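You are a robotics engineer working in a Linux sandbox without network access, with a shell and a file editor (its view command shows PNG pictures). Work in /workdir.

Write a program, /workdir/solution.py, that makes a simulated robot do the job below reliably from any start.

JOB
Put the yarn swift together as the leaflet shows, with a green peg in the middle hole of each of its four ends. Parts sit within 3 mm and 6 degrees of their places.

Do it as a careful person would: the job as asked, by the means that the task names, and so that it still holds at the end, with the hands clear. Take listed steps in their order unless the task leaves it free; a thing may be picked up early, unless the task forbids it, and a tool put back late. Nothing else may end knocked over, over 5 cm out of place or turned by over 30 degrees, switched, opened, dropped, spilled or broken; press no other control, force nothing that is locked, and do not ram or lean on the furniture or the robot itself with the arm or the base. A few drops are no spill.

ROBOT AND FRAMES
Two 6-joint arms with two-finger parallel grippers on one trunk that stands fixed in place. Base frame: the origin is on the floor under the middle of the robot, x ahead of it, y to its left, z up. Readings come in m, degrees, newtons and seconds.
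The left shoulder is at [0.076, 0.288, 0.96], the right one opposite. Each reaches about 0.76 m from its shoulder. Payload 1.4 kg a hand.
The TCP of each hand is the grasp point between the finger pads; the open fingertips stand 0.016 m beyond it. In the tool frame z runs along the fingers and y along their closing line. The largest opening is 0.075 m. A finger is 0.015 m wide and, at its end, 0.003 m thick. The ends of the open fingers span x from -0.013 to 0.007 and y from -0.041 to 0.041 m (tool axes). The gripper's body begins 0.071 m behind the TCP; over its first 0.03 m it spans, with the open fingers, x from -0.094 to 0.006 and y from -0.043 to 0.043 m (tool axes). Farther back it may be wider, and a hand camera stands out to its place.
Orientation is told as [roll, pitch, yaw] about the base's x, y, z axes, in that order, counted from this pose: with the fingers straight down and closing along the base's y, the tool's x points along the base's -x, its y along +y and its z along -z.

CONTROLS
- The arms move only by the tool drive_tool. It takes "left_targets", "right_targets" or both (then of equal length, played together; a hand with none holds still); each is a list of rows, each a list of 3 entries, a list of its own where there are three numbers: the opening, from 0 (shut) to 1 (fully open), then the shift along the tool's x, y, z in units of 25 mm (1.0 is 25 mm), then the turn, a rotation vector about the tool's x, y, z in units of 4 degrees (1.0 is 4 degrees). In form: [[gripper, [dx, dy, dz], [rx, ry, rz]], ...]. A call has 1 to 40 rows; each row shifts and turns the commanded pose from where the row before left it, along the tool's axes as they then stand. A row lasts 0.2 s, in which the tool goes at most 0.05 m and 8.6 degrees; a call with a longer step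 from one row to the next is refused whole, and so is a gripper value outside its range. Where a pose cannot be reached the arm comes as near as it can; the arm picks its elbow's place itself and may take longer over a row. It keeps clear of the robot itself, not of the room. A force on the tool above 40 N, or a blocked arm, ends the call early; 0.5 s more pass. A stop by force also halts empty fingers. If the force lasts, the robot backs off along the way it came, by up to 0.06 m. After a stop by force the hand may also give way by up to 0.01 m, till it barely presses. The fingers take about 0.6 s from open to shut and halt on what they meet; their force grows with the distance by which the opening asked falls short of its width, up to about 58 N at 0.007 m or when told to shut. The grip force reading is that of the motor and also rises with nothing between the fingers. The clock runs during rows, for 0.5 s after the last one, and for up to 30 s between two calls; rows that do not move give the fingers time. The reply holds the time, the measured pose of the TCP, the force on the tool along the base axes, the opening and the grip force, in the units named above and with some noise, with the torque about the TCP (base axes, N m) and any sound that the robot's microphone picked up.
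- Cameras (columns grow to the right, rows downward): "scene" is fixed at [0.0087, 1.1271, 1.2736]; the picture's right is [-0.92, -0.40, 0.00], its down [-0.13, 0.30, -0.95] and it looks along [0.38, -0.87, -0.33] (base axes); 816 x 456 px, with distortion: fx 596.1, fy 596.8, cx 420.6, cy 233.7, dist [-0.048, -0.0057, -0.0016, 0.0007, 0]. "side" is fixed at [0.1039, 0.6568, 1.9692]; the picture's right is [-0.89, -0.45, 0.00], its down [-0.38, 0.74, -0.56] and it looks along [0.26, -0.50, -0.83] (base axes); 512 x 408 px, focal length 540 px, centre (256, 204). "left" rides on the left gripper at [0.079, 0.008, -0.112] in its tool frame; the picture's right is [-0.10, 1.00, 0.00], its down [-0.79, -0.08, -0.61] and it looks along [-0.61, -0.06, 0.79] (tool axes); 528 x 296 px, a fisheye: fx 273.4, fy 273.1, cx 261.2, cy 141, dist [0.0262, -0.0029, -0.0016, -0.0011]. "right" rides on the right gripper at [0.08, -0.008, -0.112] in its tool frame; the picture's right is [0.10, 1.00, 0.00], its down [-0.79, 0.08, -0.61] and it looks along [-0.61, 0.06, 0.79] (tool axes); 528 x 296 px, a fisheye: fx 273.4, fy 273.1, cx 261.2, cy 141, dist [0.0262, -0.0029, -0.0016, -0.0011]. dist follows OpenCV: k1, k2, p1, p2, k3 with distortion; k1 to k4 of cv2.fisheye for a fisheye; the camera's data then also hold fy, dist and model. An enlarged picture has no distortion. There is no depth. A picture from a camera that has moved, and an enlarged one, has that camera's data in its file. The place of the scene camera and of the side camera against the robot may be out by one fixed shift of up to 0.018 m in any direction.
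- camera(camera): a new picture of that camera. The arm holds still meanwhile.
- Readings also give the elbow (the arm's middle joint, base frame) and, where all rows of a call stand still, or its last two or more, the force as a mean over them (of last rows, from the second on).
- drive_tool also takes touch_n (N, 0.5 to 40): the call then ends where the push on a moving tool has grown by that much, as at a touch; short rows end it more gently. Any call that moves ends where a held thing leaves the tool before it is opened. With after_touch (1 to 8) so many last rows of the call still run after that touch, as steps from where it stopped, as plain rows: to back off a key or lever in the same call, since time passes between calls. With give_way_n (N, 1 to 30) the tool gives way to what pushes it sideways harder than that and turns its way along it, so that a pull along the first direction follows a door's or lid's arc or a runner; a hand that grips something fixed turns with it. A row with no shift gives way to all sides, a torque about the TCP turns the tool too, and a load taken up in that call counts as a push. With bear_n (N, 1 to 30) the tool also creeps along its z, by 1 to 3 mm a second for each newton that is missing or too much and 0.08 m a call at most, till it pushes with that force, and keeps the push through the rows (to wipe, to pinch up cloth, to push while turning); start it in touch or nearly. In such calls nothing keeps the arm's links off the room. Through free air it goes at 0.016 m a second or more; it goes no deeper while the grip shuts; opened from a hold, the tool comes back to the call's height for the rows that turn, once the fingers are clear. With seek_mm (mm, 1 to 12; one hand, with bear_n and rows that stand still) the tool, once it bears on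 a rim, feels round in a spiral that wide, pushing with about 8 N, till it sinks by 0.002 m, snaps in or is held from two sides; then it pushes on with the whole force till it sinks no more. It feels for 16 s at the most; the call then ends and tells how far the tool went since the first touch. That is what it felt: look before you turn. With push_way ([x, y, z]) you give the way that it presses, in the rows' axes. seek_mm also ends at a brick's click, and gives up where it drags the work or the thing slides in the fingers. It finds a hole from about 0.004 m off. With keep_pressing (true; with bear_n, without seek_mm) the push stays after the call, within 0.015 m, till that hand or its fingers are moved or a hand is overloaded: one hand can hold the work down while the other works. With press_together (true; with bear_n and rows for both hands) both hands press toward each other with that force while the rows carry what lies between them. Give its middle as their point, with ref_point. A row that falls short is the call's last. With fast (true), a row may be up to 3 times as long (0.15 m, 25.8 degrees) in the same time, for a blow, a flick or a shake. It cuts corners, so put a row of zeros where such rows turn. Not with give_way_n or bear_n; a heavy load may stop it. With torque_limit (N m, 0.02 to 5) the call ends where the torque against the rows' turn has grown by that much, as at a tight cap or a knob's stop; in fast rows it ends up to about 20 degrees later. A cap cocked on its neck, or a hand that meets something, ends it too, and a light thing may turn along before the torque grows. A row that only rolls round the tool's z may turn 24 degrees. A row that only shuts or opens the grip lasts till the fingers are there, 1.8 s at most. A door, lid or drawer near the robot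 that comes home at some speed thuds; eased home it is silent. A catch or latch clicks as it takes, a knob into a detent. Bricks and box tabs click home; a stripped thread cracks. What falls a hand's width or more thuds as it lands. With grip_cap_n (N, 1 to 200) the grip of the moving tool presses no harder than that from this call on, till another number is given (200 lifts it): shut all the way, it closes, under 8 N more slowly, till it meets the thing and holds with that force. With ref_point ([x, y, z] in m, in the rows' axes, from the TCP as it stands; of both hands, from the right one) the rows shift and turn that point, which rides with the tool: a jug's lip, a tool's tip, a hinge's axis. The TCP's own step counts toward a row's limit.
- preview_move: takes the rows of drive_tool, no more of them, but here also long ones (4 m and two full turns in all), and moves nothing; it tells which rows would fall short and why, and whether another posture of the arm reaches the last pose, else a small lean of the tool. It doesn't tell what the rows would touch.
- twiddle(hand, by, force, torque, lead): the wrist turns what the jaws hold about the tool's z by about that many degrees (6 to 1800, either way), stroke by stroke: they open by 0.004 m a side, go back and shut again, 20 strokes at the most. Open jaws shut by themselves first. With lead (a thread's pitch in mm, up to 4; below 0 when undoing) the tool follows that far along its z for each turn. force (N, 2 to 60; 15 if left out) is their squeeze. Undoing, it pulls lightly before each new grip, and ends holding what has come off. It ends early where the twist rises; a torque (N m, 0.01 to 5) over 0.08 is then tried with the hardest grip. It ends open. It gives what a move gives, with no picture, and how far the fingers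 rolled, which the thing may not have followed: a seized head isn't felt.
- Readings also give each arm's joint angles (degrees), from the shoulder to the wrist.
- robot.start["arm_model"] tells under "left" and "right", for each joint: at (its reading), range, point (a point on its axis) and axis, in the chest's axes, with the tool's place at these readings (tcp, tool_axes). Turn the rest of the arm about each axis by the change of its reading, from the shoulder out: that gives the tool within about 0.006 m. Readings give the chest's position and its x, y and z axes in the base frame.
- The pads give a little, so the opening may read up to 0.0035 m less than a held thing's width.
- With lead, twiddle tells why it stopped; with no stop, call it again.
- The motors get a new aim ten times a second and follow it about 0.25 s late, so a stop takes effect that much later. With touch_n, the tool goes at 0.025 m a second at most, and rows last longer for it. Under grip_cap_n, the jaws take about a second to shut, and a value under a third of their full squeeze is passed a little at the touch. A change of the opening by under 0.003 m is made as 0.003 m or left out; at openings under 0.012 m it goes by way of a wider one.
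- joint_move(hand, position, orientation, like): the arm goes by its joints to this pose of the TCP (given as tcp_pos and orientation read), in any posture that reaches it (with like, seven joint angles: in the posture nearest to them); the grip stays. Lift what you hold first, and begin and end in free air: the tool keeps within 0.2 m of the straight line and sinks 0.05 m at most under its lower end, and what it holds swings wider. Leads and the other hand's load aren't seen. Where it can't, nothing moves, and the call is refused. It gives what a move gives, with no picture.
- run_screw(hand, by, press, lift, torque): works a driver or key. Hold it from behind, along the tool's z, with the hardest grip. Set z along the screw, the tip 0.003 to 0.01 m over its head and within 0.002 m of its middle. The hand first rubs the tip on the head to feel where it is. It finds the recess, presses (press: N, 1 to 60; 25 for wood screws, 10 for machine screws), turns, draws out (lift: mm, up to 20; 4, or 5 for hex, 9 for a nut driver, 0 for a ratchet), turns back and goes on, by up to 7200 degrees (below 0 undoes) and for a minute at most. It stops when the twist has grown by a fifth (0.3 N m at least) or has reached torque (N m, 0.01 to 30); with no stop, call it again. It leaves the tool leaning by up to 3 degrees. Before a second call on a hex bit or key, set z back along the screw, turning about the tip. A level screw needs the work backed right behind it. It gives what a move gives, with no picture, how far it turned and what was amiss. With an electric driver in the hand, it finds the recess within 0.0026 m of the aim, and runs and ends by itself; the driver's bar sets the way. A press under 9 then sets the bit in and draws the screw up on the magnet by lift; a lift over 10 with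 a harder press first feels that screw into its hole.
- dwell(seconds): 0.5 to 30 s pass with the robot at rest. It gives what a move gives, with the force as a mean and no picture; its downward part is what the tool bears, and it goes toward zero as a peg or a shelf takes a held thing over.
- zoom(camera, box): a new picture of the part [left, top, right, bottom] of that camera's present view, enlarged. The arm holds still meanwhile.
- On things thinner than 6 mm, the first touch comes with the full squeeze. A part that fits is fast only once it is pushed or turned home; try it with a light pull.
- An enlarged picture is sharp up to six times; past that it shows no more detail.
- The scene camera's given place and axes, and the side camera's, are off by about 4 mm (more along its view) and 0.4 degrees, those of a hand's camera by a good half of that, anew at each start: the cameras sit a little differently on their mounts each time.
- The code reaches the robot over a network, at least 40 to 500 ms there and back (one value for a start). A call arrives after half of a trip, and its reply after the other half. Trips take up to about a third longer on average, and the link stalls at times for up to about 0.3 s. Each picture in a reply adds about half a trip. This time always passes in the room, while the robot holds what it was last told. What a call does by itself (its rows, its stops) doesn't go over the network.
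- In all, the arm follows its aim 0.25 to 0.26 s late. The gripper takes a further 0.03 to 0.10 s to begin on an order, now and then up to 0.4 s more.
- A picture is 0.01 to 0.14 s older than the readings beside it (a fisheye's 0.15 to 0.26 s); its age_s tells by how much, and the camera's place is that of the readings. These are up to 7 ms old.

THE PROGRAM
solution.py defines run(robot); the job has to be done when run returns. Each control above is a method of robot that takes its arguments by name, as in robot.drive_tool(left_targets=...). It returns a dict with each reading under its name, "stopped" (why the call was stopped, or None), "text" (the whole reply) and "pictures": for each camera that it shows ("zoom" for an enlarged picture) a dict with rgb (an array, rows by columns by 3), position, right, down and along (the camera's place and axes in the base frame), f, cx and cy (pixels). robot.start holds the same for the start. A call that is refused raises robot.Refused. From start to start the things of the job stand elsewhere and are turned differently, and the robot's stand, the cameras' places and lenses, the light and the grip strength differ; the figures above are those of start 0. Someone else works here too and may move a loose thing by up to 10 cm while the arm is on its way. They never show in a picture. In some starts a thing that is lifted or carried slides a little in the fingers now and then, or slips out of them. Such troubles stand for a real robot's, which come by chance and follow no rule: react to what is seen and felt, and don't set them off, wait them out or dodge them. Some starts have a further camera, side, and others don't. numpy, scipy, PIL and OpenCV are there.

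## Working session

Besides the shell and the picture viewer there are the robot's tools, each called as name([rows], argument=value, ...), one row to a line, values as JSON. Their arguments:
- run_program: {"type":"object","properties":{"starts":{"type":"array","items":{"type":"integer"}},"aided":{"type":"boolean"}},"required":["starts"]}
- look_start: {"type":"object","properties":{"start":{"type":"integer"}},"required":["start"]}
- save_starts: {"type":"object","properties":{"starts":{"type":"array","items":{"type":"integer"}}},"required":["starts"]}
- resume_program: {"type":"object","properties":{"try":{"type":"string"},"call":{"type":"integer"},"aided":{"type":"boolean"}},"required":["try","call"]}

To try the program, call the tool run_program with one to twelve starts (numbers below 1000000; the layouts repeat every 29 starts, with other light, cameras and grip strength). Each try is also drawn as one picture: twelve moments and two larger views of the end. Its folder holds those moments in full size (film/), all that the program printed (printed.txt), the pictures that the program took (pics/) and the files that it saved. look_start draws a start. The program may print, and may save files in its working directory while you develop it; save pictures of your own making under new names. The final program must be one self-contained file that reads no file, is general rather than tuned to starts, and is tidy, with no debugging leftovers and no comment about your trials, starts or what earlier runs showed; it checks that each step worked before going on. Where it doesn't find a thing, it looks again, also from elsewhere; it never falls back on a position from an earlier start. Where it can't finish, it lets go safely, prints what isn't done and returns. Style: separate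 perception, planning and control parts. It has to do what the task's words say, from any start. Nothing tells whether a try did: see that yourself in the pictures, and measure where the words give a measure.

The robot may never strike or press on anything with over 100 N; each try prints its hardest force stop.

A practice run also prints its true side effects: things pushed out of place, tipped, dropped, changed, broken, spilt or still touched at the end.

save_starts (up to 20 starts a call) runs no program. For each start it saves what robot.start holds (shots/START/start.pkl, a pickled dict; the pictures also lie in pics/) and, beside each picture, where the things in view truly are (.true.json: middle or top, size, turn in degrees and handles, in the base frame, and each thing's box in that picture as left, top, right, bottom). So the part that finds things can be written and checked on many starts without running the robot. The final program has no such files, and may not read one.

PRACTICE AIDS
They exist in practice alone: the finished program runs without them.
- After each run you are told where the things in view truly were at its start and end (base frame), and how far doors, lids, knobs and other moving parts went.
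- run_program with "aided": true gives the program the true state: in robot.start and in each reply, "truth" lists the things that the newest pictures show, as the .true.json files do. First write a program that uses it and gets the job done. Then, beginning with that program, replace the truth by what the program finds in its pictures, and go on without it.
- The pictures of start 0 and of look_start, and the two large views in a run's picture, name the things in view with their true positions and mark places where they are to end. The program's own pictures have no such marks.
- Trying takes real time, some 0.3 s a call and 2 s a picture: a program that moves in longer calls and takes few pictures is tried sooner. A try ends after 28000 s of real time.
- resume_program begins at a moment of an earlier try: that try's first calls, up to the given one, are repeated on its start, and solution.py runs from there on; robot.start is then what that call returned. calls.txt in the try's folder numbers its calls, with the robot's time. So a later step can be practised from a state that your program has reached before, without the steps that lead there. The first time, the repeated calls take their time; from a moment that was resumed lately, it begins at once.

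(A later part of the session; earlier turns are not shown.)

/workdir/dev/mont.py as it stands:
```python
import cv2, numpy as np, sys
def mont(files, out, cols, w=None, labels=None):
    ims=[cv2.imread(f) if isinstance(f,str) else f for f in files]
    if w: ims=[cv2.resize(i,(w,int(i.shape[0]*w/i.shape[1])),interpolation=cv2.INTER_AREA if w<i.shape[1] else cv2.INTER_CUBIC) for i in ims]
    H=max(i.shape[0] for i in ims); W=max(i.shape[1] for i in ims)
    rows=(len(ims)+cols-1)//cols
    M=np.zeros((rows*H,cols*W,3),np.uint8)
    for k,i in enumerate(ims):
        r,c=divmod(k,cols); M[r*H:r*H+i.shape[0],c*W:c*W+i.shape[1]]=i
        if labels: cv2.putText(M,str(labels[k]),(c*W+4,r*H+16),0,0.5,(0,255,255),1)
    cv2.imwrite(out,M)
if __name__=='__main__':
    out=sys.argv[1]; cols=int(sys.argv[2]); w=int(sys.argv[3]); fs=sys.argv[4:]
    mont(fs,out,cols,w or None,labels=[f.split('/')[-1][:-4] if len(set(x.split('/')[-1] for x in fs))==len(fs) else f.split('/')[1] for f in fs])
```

run_program(starts=[0])

```text
start 0: the program ran to its end; ended at 30 s after 34 calls; force stops 0; side effects: none; picture: runs/004_start0/film.png
truly, at the start (base frame, m): swift base middle [0.494, -0.008, 0.77], turned -12.0 degrees; dark cross foot middle [0.486, 0.196, 0.763], turned -14.0 degrees; bearing disc middle [0.653, -0.287, 0.752], turned -36.0 degrees; swift arm middle [0.505, 0.273, 0.763], turned -14.0 degrees; swift arm middle [0.524, 0.351, 0.763], turned -14.0 degrees; green yarn peg middle [0.411, -0.324, 0.798], turned -84.0 degrees; green yarn peg middle [0.421, -0.423, 0.798], turned -84.0 degrees; green yarn peg middle [0.51, -0.313, 0.798], turned -84.0 degrees; green yarn peg middle [0.521, -0.412, 0.798], turned -84.0 degrees; closet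 door middle [0.377, -0.766, 1.056], slid to 0.88 (shut 0.0, open 0.88); swift bar board middle [0.505, 0.273, 0.747], turned -104.0 degrees; swift peg board middle [0.516, -0.373, 0.752], turned -84.0 degrees
truly, at the end (base frame, m): swift base middle [0.494, -0.008, 0.77], turned -12.0 degrees; dark cross foot middle [0.486, 0.196, 0.763], turned -14.0 degrees; bearing disc middle [0.653, -0.287, 0.752], turned -36.0 degrees; swift arm middle [0.505, 0.273, 0.763], turned -14.0 degrees; swift arm middle [0.524, 0.351, 0.763], turned -14.0 degrees; green yarn peg middle [0.411, -0.324, 0.798], turned -84.0 degrees; green yarn peg middle [0.421, -0.423, 0.798], turned -84.0 degrees; green yarn peg middle [0.51, -0.313, 0.798], turned -84.0 degrees; green yarn peg middle [0.521, -0.412, 0.798], turned -84.0 degrees; swift bar board middle [0.505, 0.273, 0.747], turned -104.0 degrees; closet door middle [0.377, -0.766, 1.056], slid to 0.88 (shut 0.0, open 0.88); swift peg board middle [0.516, -0.373, 0.752], turned -84.0 degrees
truly, parts that move: closet door slides from 0 (shut) to 880 (open) mm: 880 at the start, 880 to 880 on the way, 880 at the end
[]
y-1 t 13.4 None [0.401, 0.2728, 0.929] [0.1, -10.0, -0.1] [0.7, 0.0, -1.4] [4.4, 16.4, 0.0, 96.4, 57.2, 90.9, 4.3] []
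y-1 t 14.3 None [0.401, 0.2728, 0.929] [0.1, -10.0, -0.1] [1.3, 0.0, -0.1] [4.4, 16.4, 0.0, 96.4, 57.2, 90.9, 4.3] []
y-1 t 15.2 None [0.4006, 0.2712, 0.9291] [0.1, -9.9, -0.1] [0.6, -0.2, 0.4] [4.7, 16.4, 0.0, 96.4, 57.3, 90.9, 4.5] []
z+2 t 16.1 None [0.4006, 0.271, 0.9288] [0.1, -9.9, -0.1] [1.3, 0.0, 0.3] [4.7, 16.4, 0.0, 96.5, 57.2, 90.9, 4.5] []
z+2 t 16.9 None [0.4011, 0.2707, 0.9276] [0.1, -10.1, -0.1] [1.1, 0.9, 0.6] [4.7, 16.4, 0.0, 96.8, 56.7, 90.9, 4.5] []
z+2 t 17.8 None [0.4019, 0.271, 0.9264] [0.1, -10.2, -0.1] [0.3, 0.4, -0.1] [4.7, 16.5, 0.0, 96.9, 56.4, 90.9, 4.5] []
z+2 t 18.7 None [0.4016, 0.2709, 0.9245] [0.1, -10.2, -0.1] [0.1, 0.5, 0.9] [4.7, 16.5, 0.0, 97.4, 56.0, 90.9, 4.5] []
z-2 t 19.6 None [0.4012, 0.2713, 0.9248] [0.1, -10.1, -0.1] [-0.1, -0.6, -1.1] [4.7, 16.5, 0.0, 97.3, 56.1, 90.9, 4.5] []
z-2 t 20.5 None [0.4, 0.2712, 0.9249] [0.1, -9.9, -0.1] [-0.9, 0.9, -1.1] [4.7, 16.5, 0.0, 97.3, 56.3, 90.9, 4.5] []
z-2 t 21.4 None [0.4002, 0.2707, 0.9266] [0.1, -9.8, -0.1] [-1.0, 0.7, 0.6] [4.7, 16.5, 0.0, 97.0, 56.7, 90.9, 4.6] []
z-2 t 22.2 None [0.3996, 0.2708, 0.9283] [0.1, -9.7, -0.1] [-0.8, 0.4, 0.4] [4.8, 16.5, 0.0, 96.6, 57.2, 90.9, 4.6] []
x+2 t 23.1 None [0.3997, 0.2705, 0.929] [0.1, -9.9, -0.1] [2.2, 0.6, -0.4] [4.8, 16.2, 0.0, 96.7, 57.2, 90.9, 4.6] []
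x+2 t 24.0 None [0.3966, 0.2712, 0.9289] [0.1, -9.8, 0.0] [0.8, 0.4, 0.9] [4.7, 15.7, 0.0, 97.3, 57.2, 90.9, 4.6] []
x+2 t 24.9 None [0.3943, 0.2711, 0.9281] [0.1, -9.7, -0.1] [1.3, -0.2, -0.3] [4.8, 15.3, 0.0, 98.2, 56.9, 90.9, 4.6] []
x+2 t 25.8 None [0.3919, 0.2711, 0.9278] [0.1, -9.6, -0.1] [2.0, -1.0, -0.1] [4.8, 14.9, 0.0, 98.7, 56.8, 90.9, 4.6] []
x-2 t 26.6 None [0.3919, 0.2709, 0.9276] [0.1, -9.6, -0.1] [-1.4, 0.5, -0.4] [4.8, 14.9, 0.0, 98.7, 56.8, 90.9, 4.7] []
x-2 t 27.5 None [0.3951, 0.2702, 0.9303] [0.0, -10.1, -0.1] [-1.2, 0.3, -0.2] [4.9, 15.1, 0.0, 97.9, 57.0, 90.9, 4.7] []
x-2 t 28.4 None [0.3973, 0.2703, 0.9294] [0.0, -10.1, -0.1] [-0.6, 0.4, 0.5] [4.9, 15.6, 0.0, 97.4, 56.9, 90.9, 4.7] []
x-2 t 29.3 None [0.3994, 0.2708, 0.9299] [0.0, -10.2, 0.0] [-3.5, 0.4, -1.6] [4.8, 15.9, 0.0, 96.9, 57.1, 90.9, 4.7] []
left hand would fall short: row 1 (row 1: joint 4 at its end (1 is at the shoulder); short by 0.162 m and 0.0 degrees; no clear posture reaches the last pose from here)
taken ['stopped', 'text', 'taken', 'pictures']
20.914727926254272
```

```bash
cd /workdir; d=$(ls -d runs/* | tail -1); cat $d/printed.txt; ls $d/pics | head -30; ls $d/pics | wc -l
```

```text
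start t 0.0 None [0.324, 0.0792, 0.9622] [-0.3, -0.1, -0.1] [-0.4, -0.6, -0.4] [35.6, 23.6, 0.0, 80.0, 76.1, 89.8, 35.4] ['scene', 'right', 'left', 'side']
time_s: 0.8
left_tcp_pos: [0.3239, 0.0792, 0.9622]
left_orientation: [-0.3, -0.1, -0.1]
left_force: [0.4, -0.2, 0.3]
left_mean force: [-0.27, 0.1, -0.17]
left_wrist_torque: [0.0, -0.04, 0.03]
left_gripper_width: 0.0751
left_grasp_force: 0.0
left_joint angles: [35.6, 23.6, 0.0, 80.0, 76.1, 89.8, 35.4]
left_elbow: [0.162, 0.2269, 1.202]
right_tcp_pos: [0.2148, -0.5049, 0.994]
right_orientation: [-0.6, 0.1, -0.2]
right_force: [0.2, 0.2, -0.1]
right_mean force: [-0.11, 0.19, -0.36]
right_wrist_torque: [0.0, -0.01, -0.01]
right_gripper_width: 0.0751
right_grasp_force: 0.0
right_joint angles: [-45.6, 2.7, 0.0, 98.7, 78.3, 90.5, -45.4]
right_elbow: [0.0831, -0.3228, 1.2242]
left joints allow a turn about the tool's z of: [160.0, -80.0]
chest position: [0.0001, 0.0001, 0.9601]
chest axes: [[1.0, 0.0, 0.0], [0.0, 1.0, 0.0], [0.0, 0.0, 1.0]]
['stopped', 'text', 'time_s', 'left_tcp_pos', 'left_orientation', 'left_force', 'left_mean force', 'left_wrist_torque', 'left_gripper_width', 'left_grasp_force', 'left_joint angles', 'left_elbow', 'right_tcp_pos', 'right_orientation', 'right_force', 'right_mean force', 'right_wrist_torque', 'right_gripper_width', 'right_grasp_force', 'right_joint angles', 'right_elbow', "left joints allow a turn about the tool's z of", 'chest position', 'chest axes', 'pictures'] 0.45535850524902344
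zero t 0.8 None [0.3239, 0.0792, 0.9622] [-0.3, -0.1, -0.1] [0.4, -0.2, 0.3] [35.6, 23.6, 0.0, 80.0, 76.1, 89.8, 35.4] []
time_s: 2.1
left_tcp_pos: [0.4013, 0.2703, 0.9288]
left_orientation: [0.0, -10.0, 0.4]
left_force: [0.9, -0.3, 1.7]
left_wrist_torque: [0.03, 0.03, 0.04]
left_gripper_width: 0.0751
left_grasp_force: 0.0
left_joint angles: [4.7, 16.6, 0.0, 96.3, 57.2, 90.8, 5.0]
left_elbow: [0.1549, 0.2921, 1.213]
right_tcp_pos: [0.215, -0.5047, 0.994]
right_orientation: [-0.6, 0.1, -0.1]
right_force: [0.0, -0.1, -0.8]
right_wrist_torque: [0.02, 0.0, 0.01]
right_gripper_width: 0.0751
right_grasp_force: 0.1
right_joint angles: [-45.6, 2.7, 0.0, 98.7, 78.3, 90.5, -45.4]
right_elbow: [0.0831, -0.3228, 1.2242]
chest position: [0.0001, 0.0002, 0.9601]
chest axes: [[1.0, 0.0001, 0.0], [-0.0001, 1.0, 0.0], [0.0, 0.0, 1.0]]
jm t 2.1 None [0.4013, 0.2703, 0.9288] [0.0, -10.0, 0.4] [0.9, -0.3, 1.7] [4.7, 16.6, 0.0, 96.3, 57.2, 90.8, 5.0] []
dwell t 3.7 None [0.401, 0.2708, 0.929] [0.1, -10.0, 0.2] [1.1, 0.0, 0.0] [4.7, 16.5, 0.0, 96.3, 57.2, 90.9, 4.8] []
zero t 4.6 None [0.401, 0.2708, 0.929] [0.1, -10.0, 0.2] [1.3, 0.6, 0.3] [4.7, 16.5, 0.0, 96.3, 57.2, 90.9, 4.8] []
y+1 t 5.5 None [0.4011, 0.2712, 0.9291] [0.1, -10.0, 0.1] [0.5, 0.4, 1.1] [4.7, 16.5, 0.0, 96.3, 57.2, 90.9, 4.7] []
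y+1 t 6.4 None [0.4012, 0.2719, 0.9293] [0.1, -10.0, 0.1] [0.9, -0.4, 0.3] [4.6, 16.5, 0.0, 96.4, 57.2, 90.9, 4.6] []
y+1 t 7.3 None [0.401, 0.2725, 0.9291] [0.1, -10.0, 0.0] [0.8, -0.2, 1.0] [4.5, 16.4, 0.0, 96.4, 57.2, 90.9, 4.4] []
y+1 t 8.1 None [0.4011, 0.2733, 0.9292] [0.2, -10.0, 0.0] [0.7, -0.7, 0.1] [4.4, 16.4, 0.0, 96.4, 57.2, 90.9, 4.3] []
y+1 t 9.0 None [0.401, 0.275, 0.929] [0.2, -10.0, 0.0] [0.5, -1.4, -0.1] [4.1, 16.5, 0.0, 96.4, 57.2, 90.9, 4.0] []
y+1 t 9.9 None [0.4012, 0.2759, 0.9291] [0.2, -10.0, 0.0] [0.0, 0.1, -0.5] [4.0, 16.5, 0.0, 96.4, 57.2, 90.9, 3.9] []
y-1 t 10.8 None [0.401, 0.2746, 0.9292] [0.2, -10.0, -0.2] [1.2, 0.4, -0.8] [4.2, 16.4, 0.0, 96.4, 57.2, 90.9, 3.9] []
y-1 t 11.7 None [0.401, 0.2745, 0.9292] [0.2, -10.0, -0.2] [0.8, -0.2, 0.1] [4.2, 16.4, 0.0, 96.4, 57.2, 90.9, 4.0] []
y-1 t 12.6 None [0.4011, 0.2743, 0.929] [0.2, -10.0, -0.1] [0.7, 0.2, 0.3] [4.2, 16.5, 0.0, 96.4, 57.2, 90.9, 4.0] []
y-1 t 13.4 None [0.401, 0.2728, 0.929] [0.1, -10.0, -0.1] [0.7, 0.0, -1.4] [4.4, 16.4, 0.0, 96.4, 57.2, 90.9, 4.3] []
y-1 t 14.3 None [0.401, 0.2728, 0.929] [0.1, -10.0, -0.1] [1.3, 0.0, -0.1] [4.4, 16.4, 0.0, 96.4, 57.2, 90.9, 4.3] []
y-1 t 15.2 None [0.4006, 0.2712, 0.9291] [0.1, -9.9, -0.1] [0.6, -0.2, 0.4] [4.7, 16.4, 0.0, 96.4, 57.3, 90.9, 4.5] []
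z+2 t 16.1 None [0.4006, 0.271, 0.9288] [0.1, -9.9, -0.1] [1.3, 0.0, 0.3] [4.7, 16.4, 0.0, 96.5, 57.2, 90.9, 4.5] []
z+2 t 16.9 None [0.4011, 0.2707, 0.9276] [0.1, -10.1, -0.1] [1.1, 0.9, 0.6] [4.7, 16.4, 0.0, 96.8, 56.7, 90.9, 4.5] []
z+2 t 17.8 None [0.4019, 0.271, 0.9264] [0.1, -10.2, -0.1] [0.3, 0.4, -0.1] [4.7, 16.5, 0.0, 96.9, 56.4, 90.9, 4.5] []
z+2 t 18.7 None [0.4016, 0.2709, 0.9245] [0.1, -10.2, -0.1] [0.1, 0.5, 0.9] [4.7, 16.5, 0.0, 97.4, 56.0, 90.9, 4.5] []
z-2 t 19.6 None [0.4012, 0.2713, 0.9248] [0.1, -10.1, -0.1] [-0.1, -0.6, -1.1] [4.7, 16.5, 0.0, 97.3, 56.1, 90.9, 4.5] []
z-2 t 20.5 None [0.4, 0.2712, 0.9249] [0.1, -9.9, -0.1] [-0.9, 0.9, -1.1] [4.7, 16.5, 0.0, 97.3, 56.3, 90.9, 4.5] []
z-2 t 21.4 None [0.4002, 0.2707, 0.9266] [0.1, -9.8, -0.1] [-1.0, 0.7, 0.6] [4.7, 16.5, 0.0, 97.0, 56.7, 90.9, 4.6] []
z-2 t 22.2 None [0.3996, 0.2708, 0.9283] [0.1, -9.7, -0.1] [-0.8, 0.4, 0.4] [4.8, 16.5, 0.0, 96.6, 57.2, 90.9, 4.6] []
x+2 t 23.1 None [0.3997, 0.2705, 0.929] [0.1, -9.9, -0.1] [2.2, 0.6, -0.4] [4.8, 16.2, 0.0, 96.7, 57.2, 90.9, 4.6] []
x+2 t 24.0 None [0.3966, 0.2712, 0.9289] [0.1, -9.8, 0.0] [0.8, 0.4, 0.9] [4.7, 15.7, 0.0, 97.3, 57.2, 90.9, 4.6] []
x+2 t 24.9 None [0.3943, 0.2711, 0.9281] [0.1, -9.7, -0.1] [1.3, -0.2, -0.3] [4.8, 15.3, 0.0, 98.2, 56.9, 90.9, 4.6] []
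x+2 t 25.8 None [0.3919, 0.2711, 0.9278] [0.1, -9.6, -0.1] [2.0, -1.0, -0.1] [4.8, 14.9, 0.0, 98.7, 56.8, 90.9, 4.6] []
x-2 t 26.6 None [0.3919, 0.2709, 0.9276] [0.1, -9.6, -0.1] [-1.4, 0.5, -0.4] [4.8, 14.9, 0.0, 98.7, 56.8, 90.9, 4.7] []
x-2 t 27.5 None [0.3951, 0.2702, 0.9303] [0.0, -10.1, -0.1] [-1.2, 0.3, -0.2] [4.9, 15.1, 0.0, 97.9, 57.0, 90.9, 4.7] []
x-2 t 28.4 None [0.3973, 0.2703, 0.9294] [0.0, -10.1, -0.1] [-0.6, 0.4, 0.5] [4.9, 15.6, 0.0, 97.4, 56.9, 90.9, 4.7] []
x-2 t 29.3 None [0.3994, 0.2708, 0.9299] [0.0, -10.2, 0.0] [-3.5, 0.4, -1.6] [4.8, 15.9, 0.0, 96.9, 57.1, 90.9, 4.7] []
left hand would fall short: row 1 (row 1: joint 4 at its end (1 is at the shoulder); short by 0.162 m and 0.0 degrees; no clear posture reaches the last pose from here)
taken ['stopped', 'text', 'taken', 'pictures']
20.914727926254272
000_left.json
000_left.png
000_right.json
000_right.png
000_scene.json
000_scene.png
000_side.json
000_side.png
039_left.json
039_left.png
10
```

```bash
cd /workdir; cat > dev/lib0.py <<'EOF'
import pickle, time
import numpy as np, cv2
from scipy.spatial.transform import Rotation as Rot
np.set_printoptions(precision=4, suppress=True, linewidth=160)
DOWN = np.diag([-1., 1., -1.])
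def pose(R, p):
    T = np.eye(4); T[:3,:3] = R; T[:3,3] = p; return T
def inv(T):
    return pose(T[:3,:3].T, -T[:3,:3].T @ T[:3,3])
def tool(p, yaw=0., tilt=0.):
    return pose(Rot.from_euler('xyz', [0, -tilt, yaw], degrees=True).as_matrix() @ DOWN, p)
def read_pose(r, h):
    return pose(Rot.from_euler('xyz', r[h+'_orientation'], degrees=True).as_matrix() @ DOWN, r[h+'_tcp_pos'])
class X:
    def __init__(s, robot):
        s.robot = robot; s.r = robot.start; s.grip = {'left':1., 'right':1.}; s.log = []
    def T(s, h): return read_pose(s.r, h)
    def show(s, tag, h):
        r = s.r
        print(tag, 't', r.get('time_s'), r.get('stopped'), r[h+'_tcp_pos'], r[h+'_orientation'], 'F', r[h+'_force'], 'w', r[h+'_gripper_width'], r[h+'_grasp_force'], r[h+'_joint angles'])
    def rows(s, h, T, step=0.02, ang=5., still=2):
        A = s.T(h); D = inv(A) @ T
        rv = Rot.from_matrix(D[:3,:3]).as_rotvec()
        n = int(np.clip(np.ceil(max(np.linalg.norm(D[:3,3])/step, np.degrees(np.linalg.norm(rv))/ang)), 1, 40-still))
        out = []
        for k in range(n):
            Rk = Rot.from_rotvec(rv*k/n).as_matrix()
            out.append([s.grip[h], (Rk.T @ D[:3,3]/n/0.025).tolist(), (np.degrees(rv)/n/4).tolist()])
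        return out + [[s.grip[h],[0,0,0],[0,0,0]]]*still
    def go(s, h, T, step=0.02, still=2, **kw):
        s.r = s.robot.drive_tool(**{h+'_targets': s.rows(h, T, step=step, still=still)}, **kw)
        s.show('go', h); return s.r
    def jaw(s, h, g, n=4, **kw):
        s.grip[h] = g
        s.r = s.robot.drive_tool(**{h+'_targets': [[g,[0,0,0],[0,0,0]]]*n}, **kw)
        s.show('jaw', h); return s.r
    def pic(s, cam, box=None, tag=''):
        r = s.robot.camera(camera=cam) if box is None else s.robot.zoom(camera=cam, box=[int(b) for b in box])
        p = r['pictures'][cam if box is None else 'zoom']
        s.log.append(dict(cam=cam, box=box, tag=tag, pic=p, read={k:v for k,v in s.r.items() if k not in ('pictures','text','arm_model')}, truth=r.get('truth')))
        return p
    def save(s):
        pickle.dump(dict(log=s.log, start={k:v for k,v in s.robot.start.items()}), open('log.pkl','wb'))
    def true(s, name):
        return [t for t in s.robot.start['truth'] if t['name']==name]
def project(p, P):
    R = np.array([p['right'], p['down'], p['along']]); c = (np.atleast_2d(P) - p['position']) @ R.T
    xy = c[:,:2]/c[:,2:]
    if p.get('model') == 'fisheye':
        r = np.linalg.norm(xy,axis=1); t = np.arctan2(np.linalg.norm(c[:,:2],axis=1), c[:,2]); k = p['dist']
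        td = t*(1+k[0]*t**2+k[1]*t**4+k[2]*t**6+k[3]*t**8)
        xy = c[:,:2]/np.linalg.norm(c[:,:2],axis=1)[:,None]*td[:,None]
    elif p.get('model') == 'radial':
        k = p['dist']; r2 = (xy**2).sum(1, keepdims=True); xy = xy*(1+k[0]*r2+k[1]*r2**2)
    return xy*[p['f'], p.get('fy', p['f'])] + [p['cx'], p['cy']]
def boxat(p, P, half):
    u = project(p, P)[0]; H, W = p['rgb'].shape[:2]
    return [max(0,u[0]-half), max(0,u[1]-half), min(W,u[0]+half), min(H,u[1]+half)]
EOF
cat > dev/e1.py <<'EOF'
def run(robot):
    x = X(robot); S = robot.start['pictures']
    x.go('right', tool([0.30,-0.40,1.02], 0, 0))
    x.go('left', tool([0.36,0.30,1.02], 0, 0))
    x.pic('left'); x.pic('right'); x.pic('left', [0,0,528,296]); x.pic('left', [116,0,412,296])
    for t in x.true('swift arm')+x.true('dark cross foot')+x.true('swift base')+x.true('bearing disc'):
        x.pic('side', boxat(S['side'], t['centre'], 34))
    x.pic('scene', boxat(S['scene'], x.true('swift base')[0]['centre'], 38))
    x.pic('scene', boxat(S['scene'], [0.33,0.30,1.09], 130))
    x.go('left', tool([0.40,0.05,0.97], 0, 15)); x.pic('left'); x.pic('left', [150,176,380,296])
    x.go('left', tool([0.40,0.28,0.92], -14, 20)); x.pic('left')
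    x.go('left', tool([0.47,0.282,0.84], -14, 20)); p = x.pic('left')
    x.go('left', tool([0.47,0.282,0.80], -14, 20)); p = x.pic('left'); x.pic('left', [200,60,330,190])
    x.go('left', tool([0.45,0.282,0.95], -14, 20))
    x.go('left', tool([0.50,0.12,1.0], -14, 50)); p = x.pic('left'); x.pic('left', [100,0,400,230])
    x.save()
EOF
cat dev/lib0.py dev/e1.py > solution.py
```

```text
(no output)
```

run_program(starts=[0], aided=true)

```text
start 0: the program ran to its end; ended at 28 s after 27 calls; force stops 0; side effects: none; picture: runs/005_start0/film.png
truly, at the start (base frame, m): swift base middle [0.494, -0.008, 0.77], turned -12.0 degrees; dark cross foot middle [0.486, 0.196, 0.763], turned -14.0 degrees; bearing disc middle [0.653, -0.287, 0.752], turned -36.0 degrees; swift arm middle [0.505, 0.273, 0.763], turned -14.0 degrees; swift arm middle [0.524, 0.351, 0.763], turned -14.0 degrees; green yarn peg middle [0.411, -0.324, 0.798], turned -84.0 degrees; green yarn peg middle [0.421, -0.423, 0.798], turned -84.0 degrees; green yarn peg middle [0.51, -0.313, 0.798], turned -84.0 degrees; green yarn peg middle [0.521, -0.412, 0.798], turned -84.0 degrees; closet door middle [0.377, -0.766, 1.056], slid to 0.88 (shut 0.0, open 0.88); swift bar board middle [0.505, 0.273, 0.747], turned -104.0 degrees; swift peg board middle [0.516, -0.373, 0.752], turned -84.0 degrees
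truly, at the end (base frame, m): swift base middle [0.494, -0.008, 0.77], turned -12.0 degrees; dark cross foot middle [0.486, 0.196, 0.763], turned -14.0 degrees; bearing disc middle [0.653, -0.287, 0.752], turned -36.0 degrees; swift arm middle [0.505, 0.273, 0.763], turned -14.0 degrees; swift arm middle [0.524, 0.351, 0.763], turned -14.0 degrees; green yarn peg middle [0.411, -0.324, 0.798], turned -84.0 degrees; green yarn peg middle [0.421, -0.423, 0.798], turned -84.0 degrees; green yarn peg middle [0.51, -0.313, 0.798], turned -84.0 degrees; green yarn peg middle [0.521, -0.412, 0.798], turned -84.0 degrees; swift bar board middle [0.505, 0.273, 0.747], turned -104.0 degrees; swift peg board middle [0.516, -0.373, 0.752], turned -84.0 degrees; closet door middle [0.377, -0.766, 1.056], slid to 0.88 (shut 0.0, open 0.88); yarn swift leaflet middle [0.843, -0.118, 0.873], turned -95.0 degrees
truly, parts that move: closet door slides from 0 (shut) to 880 (open) mm: 880 at the start, 880 to 880 on the way, 880 at the end
go t 2.4 None [0.2995, -0.3994, 1.0196] [-0.1, -0.1, 0.1] F [-1.2, -0.2, -0.9] w 0.0751 0.1 [-19.3, 6.6, 0.0, 88.6, 84.7, 90.1, -19.4]
go t 5.9 None [0.3602, 0.2997, 1.0209] [0.3, 0.1, -0.1] F [-1.2, -0.9, -0.2] w 0.0751 0.0 [0.2, 17.0, 0.0, 75.8, 87.4, 90.3, 0.1]
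go t 12.4 None [0.4008, 0.0514, 0.9713] [-0.4, -14.8, 0.1] F [-1.2, 1.5, 0.2] w 0.0751 0.1 [36.0, 30.7, 0.0, 66.6, 70.5, 98.3, 35.1]
go t 16.4 None [0.3995, 0.2791, 0.9189] [0.4, -20.0, -13.9] F [1.7, -1.5, 1.1] w 0.0751 0.1 [3.2, 7.6, 0.0, 110.3, 42.3, 86.8, -10.0]
go t 18.9 None [0.4681, 0.2808, 0.8412] [0.1, -20.2, -14.1] F [-0.5, -0.1, 0.3] w 0.0751 0.0 [2.3, 27.5, 0.0, 102.7, 30.0, 86.0, -11.1]
go t 20.9 None [0.4726, 0.2819, 0.802] [0.0, -20.2, -14.1] F [-0.3, 0.2, 1.4] w 0.0751 0.0 [2.1, 32.6, 0.0, 104.8, 22.8, 85.9, -11.4]
go t 24.1 None [0.4492, 0.2827, 0.9445] [-0.1, -19.6, -14.1] F [0.0, 0.2, -1.4] w 0.0751 0.1 [2.0, 17.7, 0.0, 91.9, 51.2, 85.8, -11.4]
go t 27.0 None [0.5012, 0.1223, 1.0032] [-0.7, -50.3, -13.5] F [0.7, -0.2, -0.7] w 0.0751 0.0 [23.9, 10.8, 0.0, 99.4, 19.9, 97.3, 6.7]
```

```bash
cd /workdir; d=$(ls -d runs/* | tail -1); ls $d $d/pics/*.png
```

```text
runs/005_start0/pics/000_left.png
runs/005_start0/pics/000_right.png
runs/005_start0/pics/000_scene.png
runs/005_start0/pics/000_side.png
runs/005_start0/pics/004_left.png
runs/005_start0/pics/005_right.png
runs/005_start0/pics/006_zoom.png
runs/005_start0/pics/007_zoom.png
runs/005_start0/pics/008_zoom.png
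runs/005_start0/pics/009_zoom.png
runs/005_start0/pics/010_zoom.png
runs/005_start0/pics/011_zoom.png
runs/005_start0/pics/012_zoom.png
runs/005_start0/pics/013_zoom.png
runs/005_start0/pics/014_zoom.png
runs/005_start0/pics/017_left.png
runs/005_start0/pics/018_zoom.png
runs/005_start0/pics/020_left.png
runs/005_start0/pics/023_left.png
runs/005_start0/pics/025_left.png
runs/005_start0/pics/026_zoom.png
runs/005_start0/pics/030_left.png
runs/005_start0/pics/031_zoom.png

runs/005_start0:
calls.txt
film
film.png
log.pkl
pics
printed.txt
solution.py
```

```bash
cd /workdir; P=runs/005_start0/pics; python3 dev/mont.py dev/m1.png 3 0 $P/004_left.png $P/005_right.png $P/017_left.png $P/020_left.png $P/023_left.png $P/025_left.png $P/030_left.png; python3 dev/mont.py dev/m2.png 3 0 $P/006_zoom.png $P/007_zoom.png $P/026_zoom.png $P/031_zoom.png $P/008_zoom.png $P/011_zoom.png; for i in 006 007 008 013 018 026 031; do cat $P/${i}_zoom.json; python3 -c "import cv2;print(cv2.imread('$P/${i}_zoom.png').shape)"; done
```

```text
{"position": [0.2801, 0.3073, 1.1308], "right": [0.0996, 0.995, 0.007], "down": [0.7881, -0.0833, 0.61], "along": [0.6074, -0.0553, -0.7924], "f": 157.5, "cx": 257.5, "cy": 254.1, "age_s": 0.199}(528, 528, 3)
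{"position": [0.2801, 0.3073, 1.1308], "right": [0.0996, 0.995, 0.007], "down": [0.7881, -0.0833, 0.61], "along": [0.6075, -0.0553, -0.7924], "f": 391.6, "cx": 257.6, "cy": 248.5, "age_s": 0.181}(528, 528, 3)
{"position": [0.1039, 0.6568, 1.9692], "right": [-0.8909, -0.4542, 0.0], "down": [-0.3753, 0.736, -0.5635], "along": [0.256, -0.502, -0.8261], "f": 3240.8, "cx": 718.0, "cy": -414.0, "age_s": 0.096}(408, 512, 3)
{"position": [0.0087, 1.1271, 1.2736], "right": [-0.9168, -0.3994, 0.0], "down": [-0.1304, 0.2993, -0.9452], "along": [0.3775, -0.8665, -0.3265], "f": 3547.0, "cx": 387.8, "cy": 34.0, "age_s": 0.106}(453, 816, 3)
{"position": [0.2945, 0.0605, 1.0575], "right": [0.0944, 0.9953, 0.0193], "down": [0.6055, -0.0727, 0.7926], "along": [0.7903, -0.0631, -0.6095], "f": 528.2, "cx": 253.9, "cy": 50.9, "age_s": 0.2}(528, 528, 3)
{"position": [0.3638, 0.3173, 0.8778], "right": [0.3313, 0.9428, 0.0353], "down": [0.4932, -0.205, 0.8455], "along": [0.8043, -0.2627, -0.5329], "f": 1060.5, "cx": 247.9, "cy": 330.5, "age_s": 0.198}(528, 528, 3)
{"position": [0.3692, 0.1632, 1.0118], "right": [0.3005, 0.9513, 0.0693], "down": [0.015, -0.0773, 0.9969], "along": [0.9537, -0.2984, -0.0376], "f": 393.2, "cx": 288.4, "cy": 315.3, "age_s": 0.18}(528, 528, 3)
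```

View /workdir/dev/m1.png

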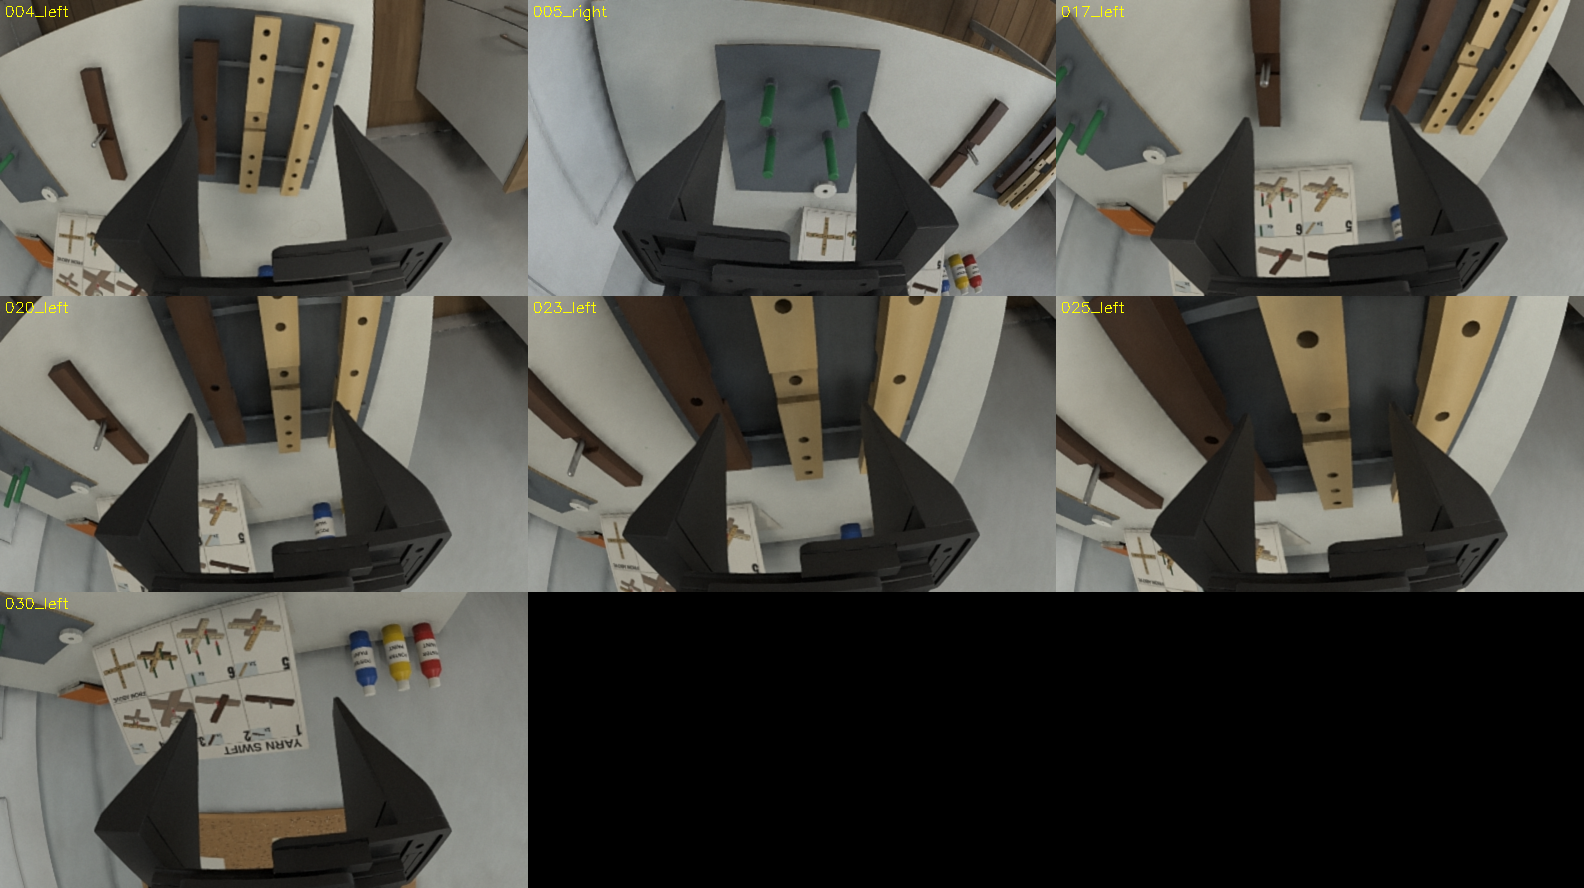

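View /workdir/dev/m2.png

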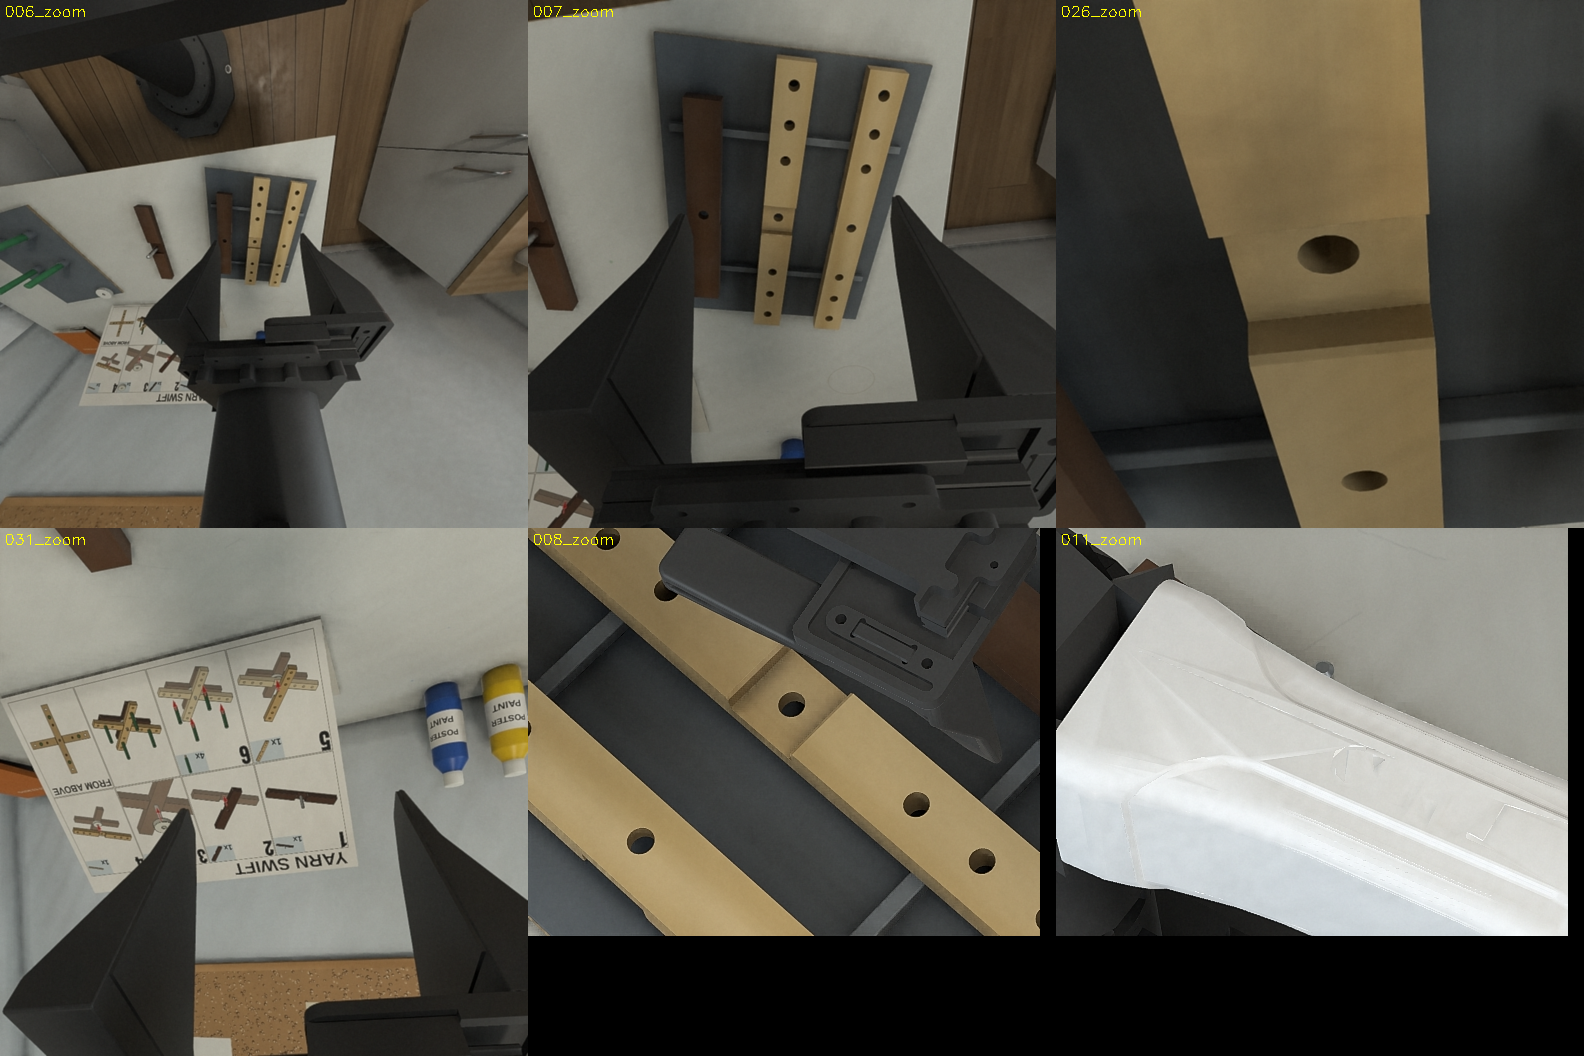

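View /workdir/runs/005_start0/pics/014_zoom.png

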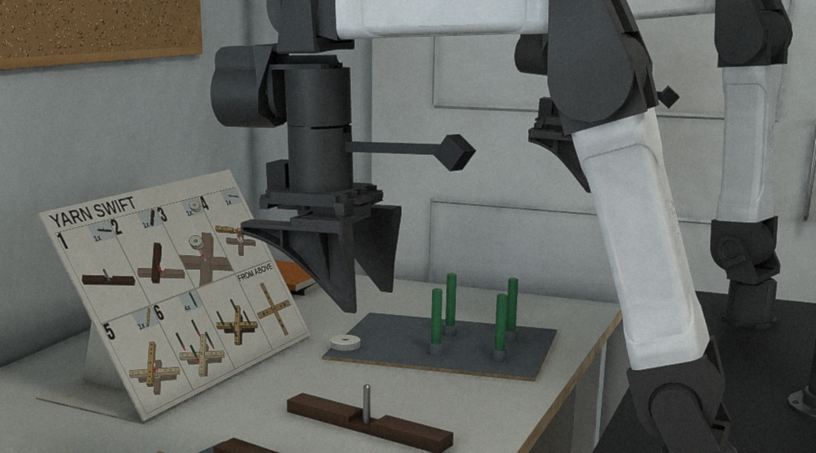

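```bash
cd /workdir; cat > dev/col.py <<'EOF'
import sys; sys.path.insert(0,'dev')
from lib0 import *
import json
# colour statistics from the fixed side camera and the hand cameras
for s in range(19):
    st = pickle.load(open(f'shots/{s}/start.pkl','rb'))
    th = {}
    import glob
    for f in glob.glob(f'shots/{s}/pics/*.true.json'):
        for t in json.load(open(f))['things']: th[(t['name'],tuple(t['centre']))]=t
    out=[]
    for cam in ('left','right'):
        im = st['pictures'][cam]['rgb'].astype(float)+1
        L = np.log(im); a=(L[...,0]-L[...,1]); b=(L[...,2]-L[...,1]); g=im[...,1]
        top=np.zeros(g.shape,bool); top[:200]=True
        m=(g>np.percentile(g,60))&(abs(a)<0.15)&(abs(b)<0.18)
        ref=np.median(im[m],0); a-=np.log(ref[0]/ref[1]); b-=np.log(ref[2]/ref[1]); l=g/ref[1]
        def md(m): return '(%5.2f %5.2f %4.2f n%4d)'%(np.median(a[m]),np.median(b[m]),np.median(l[m]),m.sum()) if m.sum()>20 else '-'
        fin=np.zeros(g.shape,bool); fin[200:230,150:185]=True; fin[190:215,350:385]=True
        out.append(f'{cam[0]} ref {ref.round()} wood {md((b<-0.35)&(l>0.65)&(a<0.3))} dark {md((a>0.33)&(l<0.4))} green {md((a<-0.4))} fing {md(fin)}')
    print(s,'\n   '.join(out))
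EOF
python3 dev/col.py; python3 dev/mont.py dev/m1.png 4 460 $(for i in 1 3 5 7 10 11 13 16; do echo shots/$i/pics/000_left.png shots/$i/pics/000_right.png; done)
```

```text
0 l ref [165. 164. 153.] wood - dark ( 0.37 -0.30 0.23 n 568) green (-0.65 -0.34 0.54 n1009) fing ( 0.02 -0.02 0.25 n1925)
   r ref [152. 157. 155.] wood ( 0.19 -0.79 0.72 n  41) dark ( 0.70 -0.16 0.19 n 182) green (-0.66 -0.37 0.39 n 697) fing ( 0.00  0.01 0.23 n1925)
1 l ref [171. 161. 151.] wood ( 0.15 -0.36 0.94 n 284) dark ( 0.35 -0.23 0.27 n 568) green (-0.58 -0.32 0.55 n 245) fing ( 0.01  0.01 0.24 n1925)
   r ref [162. 152. 141.] wood ( 0.18 -1.06 0.79 n 208) dark ( 0.63 -0.17 0.18 n 578) green (-0.61 -0.35 0.46 n2249) fing ( 0.00 -0.01 0.26 n1925)
2 l ref [173. 171. 158.] wood ( 0.16 -1.09 0.79 n 153) dark ( 0.50 -0.27 0.23 n 801) green (-0.67 -0.38 0.53 n1638) fing ( 0.01 -0.02 0.22 n1925)
   r ref [193. 184. 168.] wood ( 0.17 -0.83 0.80 n 114) dark ( 0.64 -0.22 0.28 n 185) green (-0.60 -0.37 0.41 n1055) fing ( 0.02 -0.00 0.25 n1925)
3 l ref [176. 177. 172.] wood ( 0.15 -0.36 0.71 n  21) dark ( 0.35 -0.25 0.29 n 373) green - fing ( 0.01  0.01 0.27 n1925)
   r ref [183. 187. 181.] wood ( 0.18 -0.91 0.76 n 102) dark ( 0.92 -0.12 0.23 n 143) green (-0.64 -0.38 0.42 n 740) fing ( 0.00  0.01 0.28 n1925)
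4 l ref [176. 175. 170.] wood ( 0.18 -0.38 0.71 n 532) dark ( 0.41 -0.43 0.25 n 130) green (-0.58 -0.33 0.62 n 147) fing ( 0.02 -0.01 0.26 n1925)
   r ref [145. 144. 140.] wood ( 0.20 -0.37 0.67 n 172) dark ( 0.71 -0.09 0.21 n 128) green (-0.64 -0.36 0.45 n 418) fing (-0.01  0.00 0.24 n1925)
5 l ref [174. 176. 177.] wood ( 0.17 -0.35 0.73 n  32) dark ( 0.35 -0.24 0.33 n 499) green - fing ( 0.01  0.02 0.23 n1925)
   r ref [164. 163. 159.] wood ( 0.18 -1.00 0.76 n  48) dark ( 0.82 -0.09 0.18 n 147) green (-0.66 -0.36 0.41 n2128) fing (-0.01  0.00 0.23 n1925)
6 l ref [186. 188. 186.] wood - dark ( 0.46 -0.21 0.24 n 621) green (-0.67 -0.36 0.53 n1643) fing ( 0.01  0.01 0.25 n1925)
   r ref [157. 160. 159.] wood - dark ( 0.44 -0.37 0.18 n  58) green (-0.66 -0.35 0.41 n1390) fing (-0.01  0.03 0.28 n1925)
7 l ref [159. 165. 167.] wood ( 0.18 -0.35 0.78 n 102) dark ( 0.34 -0.24 0.27 n 818) green - fing (-0.00  0.03 0.25 n1925)
   r ref [168. 160. 153.] wood ( 0.16 -0.65 0.89 n  67) dark ( 0.44 -0.15 0.17 n 557) green (-0.63 -0.35 0.49 n2168) fing ( 0.02  0.00 0.24 n1925)
8 l ref [157. 157. 147.] wood ( 0.18 -0.36 0.68 n  30) dark ( 0.36 -0.26 0.28 n1033) green (-0.66 -0.36 0.52 n1280) fing ( 0.00 -0.01 0.26 n1925)
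   r ref [154. 157. 149.] wood ( 0.18 -1.09 0.82 n 224) dark ( 0.85 -0.17 0.22 n 400) green (-0.62 -0.36 0.49 n1798) fing (-0.00 -0.01 0.27 n1925)
9 l ref [189. 193. 191.] wood - dark ( 0.43 -0.40 0.30 n 244) green (-0.59 -0.31 0.51 n  84) fing ( 0.00  0.01 0.25 n1925)
   r ref [167. 167. 162.] wood - dark ( 0.36 -0.16 0.29 n 102) green (-0.64 -0.35 0.51 n2204) fing ( 0.00  0.01 0.28 n1925)
10 l ref [160. 155. 148.] wood ( 0.16 -0.35 0.76 n 287) dark ( 0.35 -0.27 0.32 n1559) green - fing (-0.00  0.02 0.24 n1925)
   r ref [163. 159. 152.] wood - dark ( 0.38 -0.28 0.13 n  83) green (-0.65 -0.38 0.35 n1021) fing ( 0.00 -0.00 0.23 n1925)
11 l ref [146. 142. 130.] wood ( 0.20 -0.37 0.72 n 281) dark ( 0.38 -0.46 0.25 n 212) green (-0.58 -0.29 0.55 n  21) fing ( 0.02 -0.01 0.25 n1925)
   r ref [154. 149. 138.] wood ( 0.19 -0.81 0.84 n 116) dark ( 0.66 -0.14 0.23 n 186) green (-0.62 -0.38 0.42 n 578) fing (-0.00 -0.01 0.23 n1925)
12 l ref [164. 161. 152.] wood ( 0.16 -0.36 0.77 n 150) dark ( 0.35 -0.25 0.24 n 758) green - fing ( 0.01  0.01 0.24 n1925)
   r ref [192. 191. 187.] wood ( 0.18 -0.88 0.80 n 195) dark ( 0.87 -0.08 0.26 n 200) green (-0.60 -0.33 0.46 n2032) fing (-0.01  0.00 0.30 n1925)
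13 l ref [180. 182. 178.] wood ( 0.16 -0.35 0.76 n 249) dark ( 0.36 -0.27 0.20 n 263) green (-0.59 -0.32 0.56 n  78) fing ( 0.01  0.00 0.27 n1925)
   r ref [175. 170. 166.] wood - dark - green (-0.63 -0.37 0.39 n 357) fing ( 0.01  0.00 0.26 n1925)
14 l ref [199. 197. 188.] wood ( 0.16 -0.36 0.71 n  95) dark ( 0.35 -0.26 0.30 n 224) green (-0.57 -0.32 0.60 n 271) fing ( 0.01 -0.01 0.28 n1925)
   r ref [181. 187. 184.] wood ( 0.16 -0.77 0.87 n 117) dark ( 0.88 -0.11 0.25 n 229) green (-0.66 -0.36 0.47 n2191) fing (-0.01 -0.00 0.26 n1925)
15 l ref [137. 135. 125.] wood ( 0.16 -0.36 0.77 n  62) dark ( 0.35 -0.29 0.28 n1121) green (-0.63 -0.33 0.50 n  97) fing (-0.01  0.01 0.24 n1925)
   r ref [146. 154. 152.] wood - dark ( 0.45 -0.19 0.07 n  40) green (-0.67 -0.39 0.36 n 957) fing (-0.00  0.01 0.24 n1925)
16 l ref [170. 169. 166.] wood (-0.61 -0.39 0.71 n 464) dark ( 0.49 -0.25 0.27 n 545) green (-0.64 -0.36 0.59 n1553) fing ( 0.02 -0.00 0.25 n1925)
   r ref [155. 170. 172.] wood ( 0.16 -0.92 0.81 n 209) dark ( 0.88 -0.08 0.25 n 213) green (-0.63 -0.34 0.55 n1718) fing (-0.01  0.01 0.28 n1925)
17 l ref [139. 142. 140.] wood ( 0.18 -0.36 0.71 n 335) dark ( 0.37 -0.27 0.19 n 525) green (-0.64 -0.32 0.50 n 152) fing ( 0.00 -0.01 0.30 n1925)
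   r ref [204. 214. 214.] wood ( 0.17 -0.75 0.71 n  24) dark ( 0.82 -0.07 0.24 n  62) green (-0.62 -0.34 0.41 n 856) fing (-0.00  0.00 0.31 n1925)
18 l ref [172. 164. 150.] wood ( 0.17 -0.36 0.70 n  43) dark ( 0.44 -0.29 0.25 n 537) green (-0.64 -0.37 0.54 n1160) fing ( 0.01 -0.02 0.23 n1925)
   r ref [167. 159. 146.] wood ( 0.16 -0.83 0.78 n  91) dark ( 0.75 -0.21 0.23 n 177) green (-0.65 -0.41 0.40 n 910) fing ( 0.01 -0.01 0.31 n1925)
```

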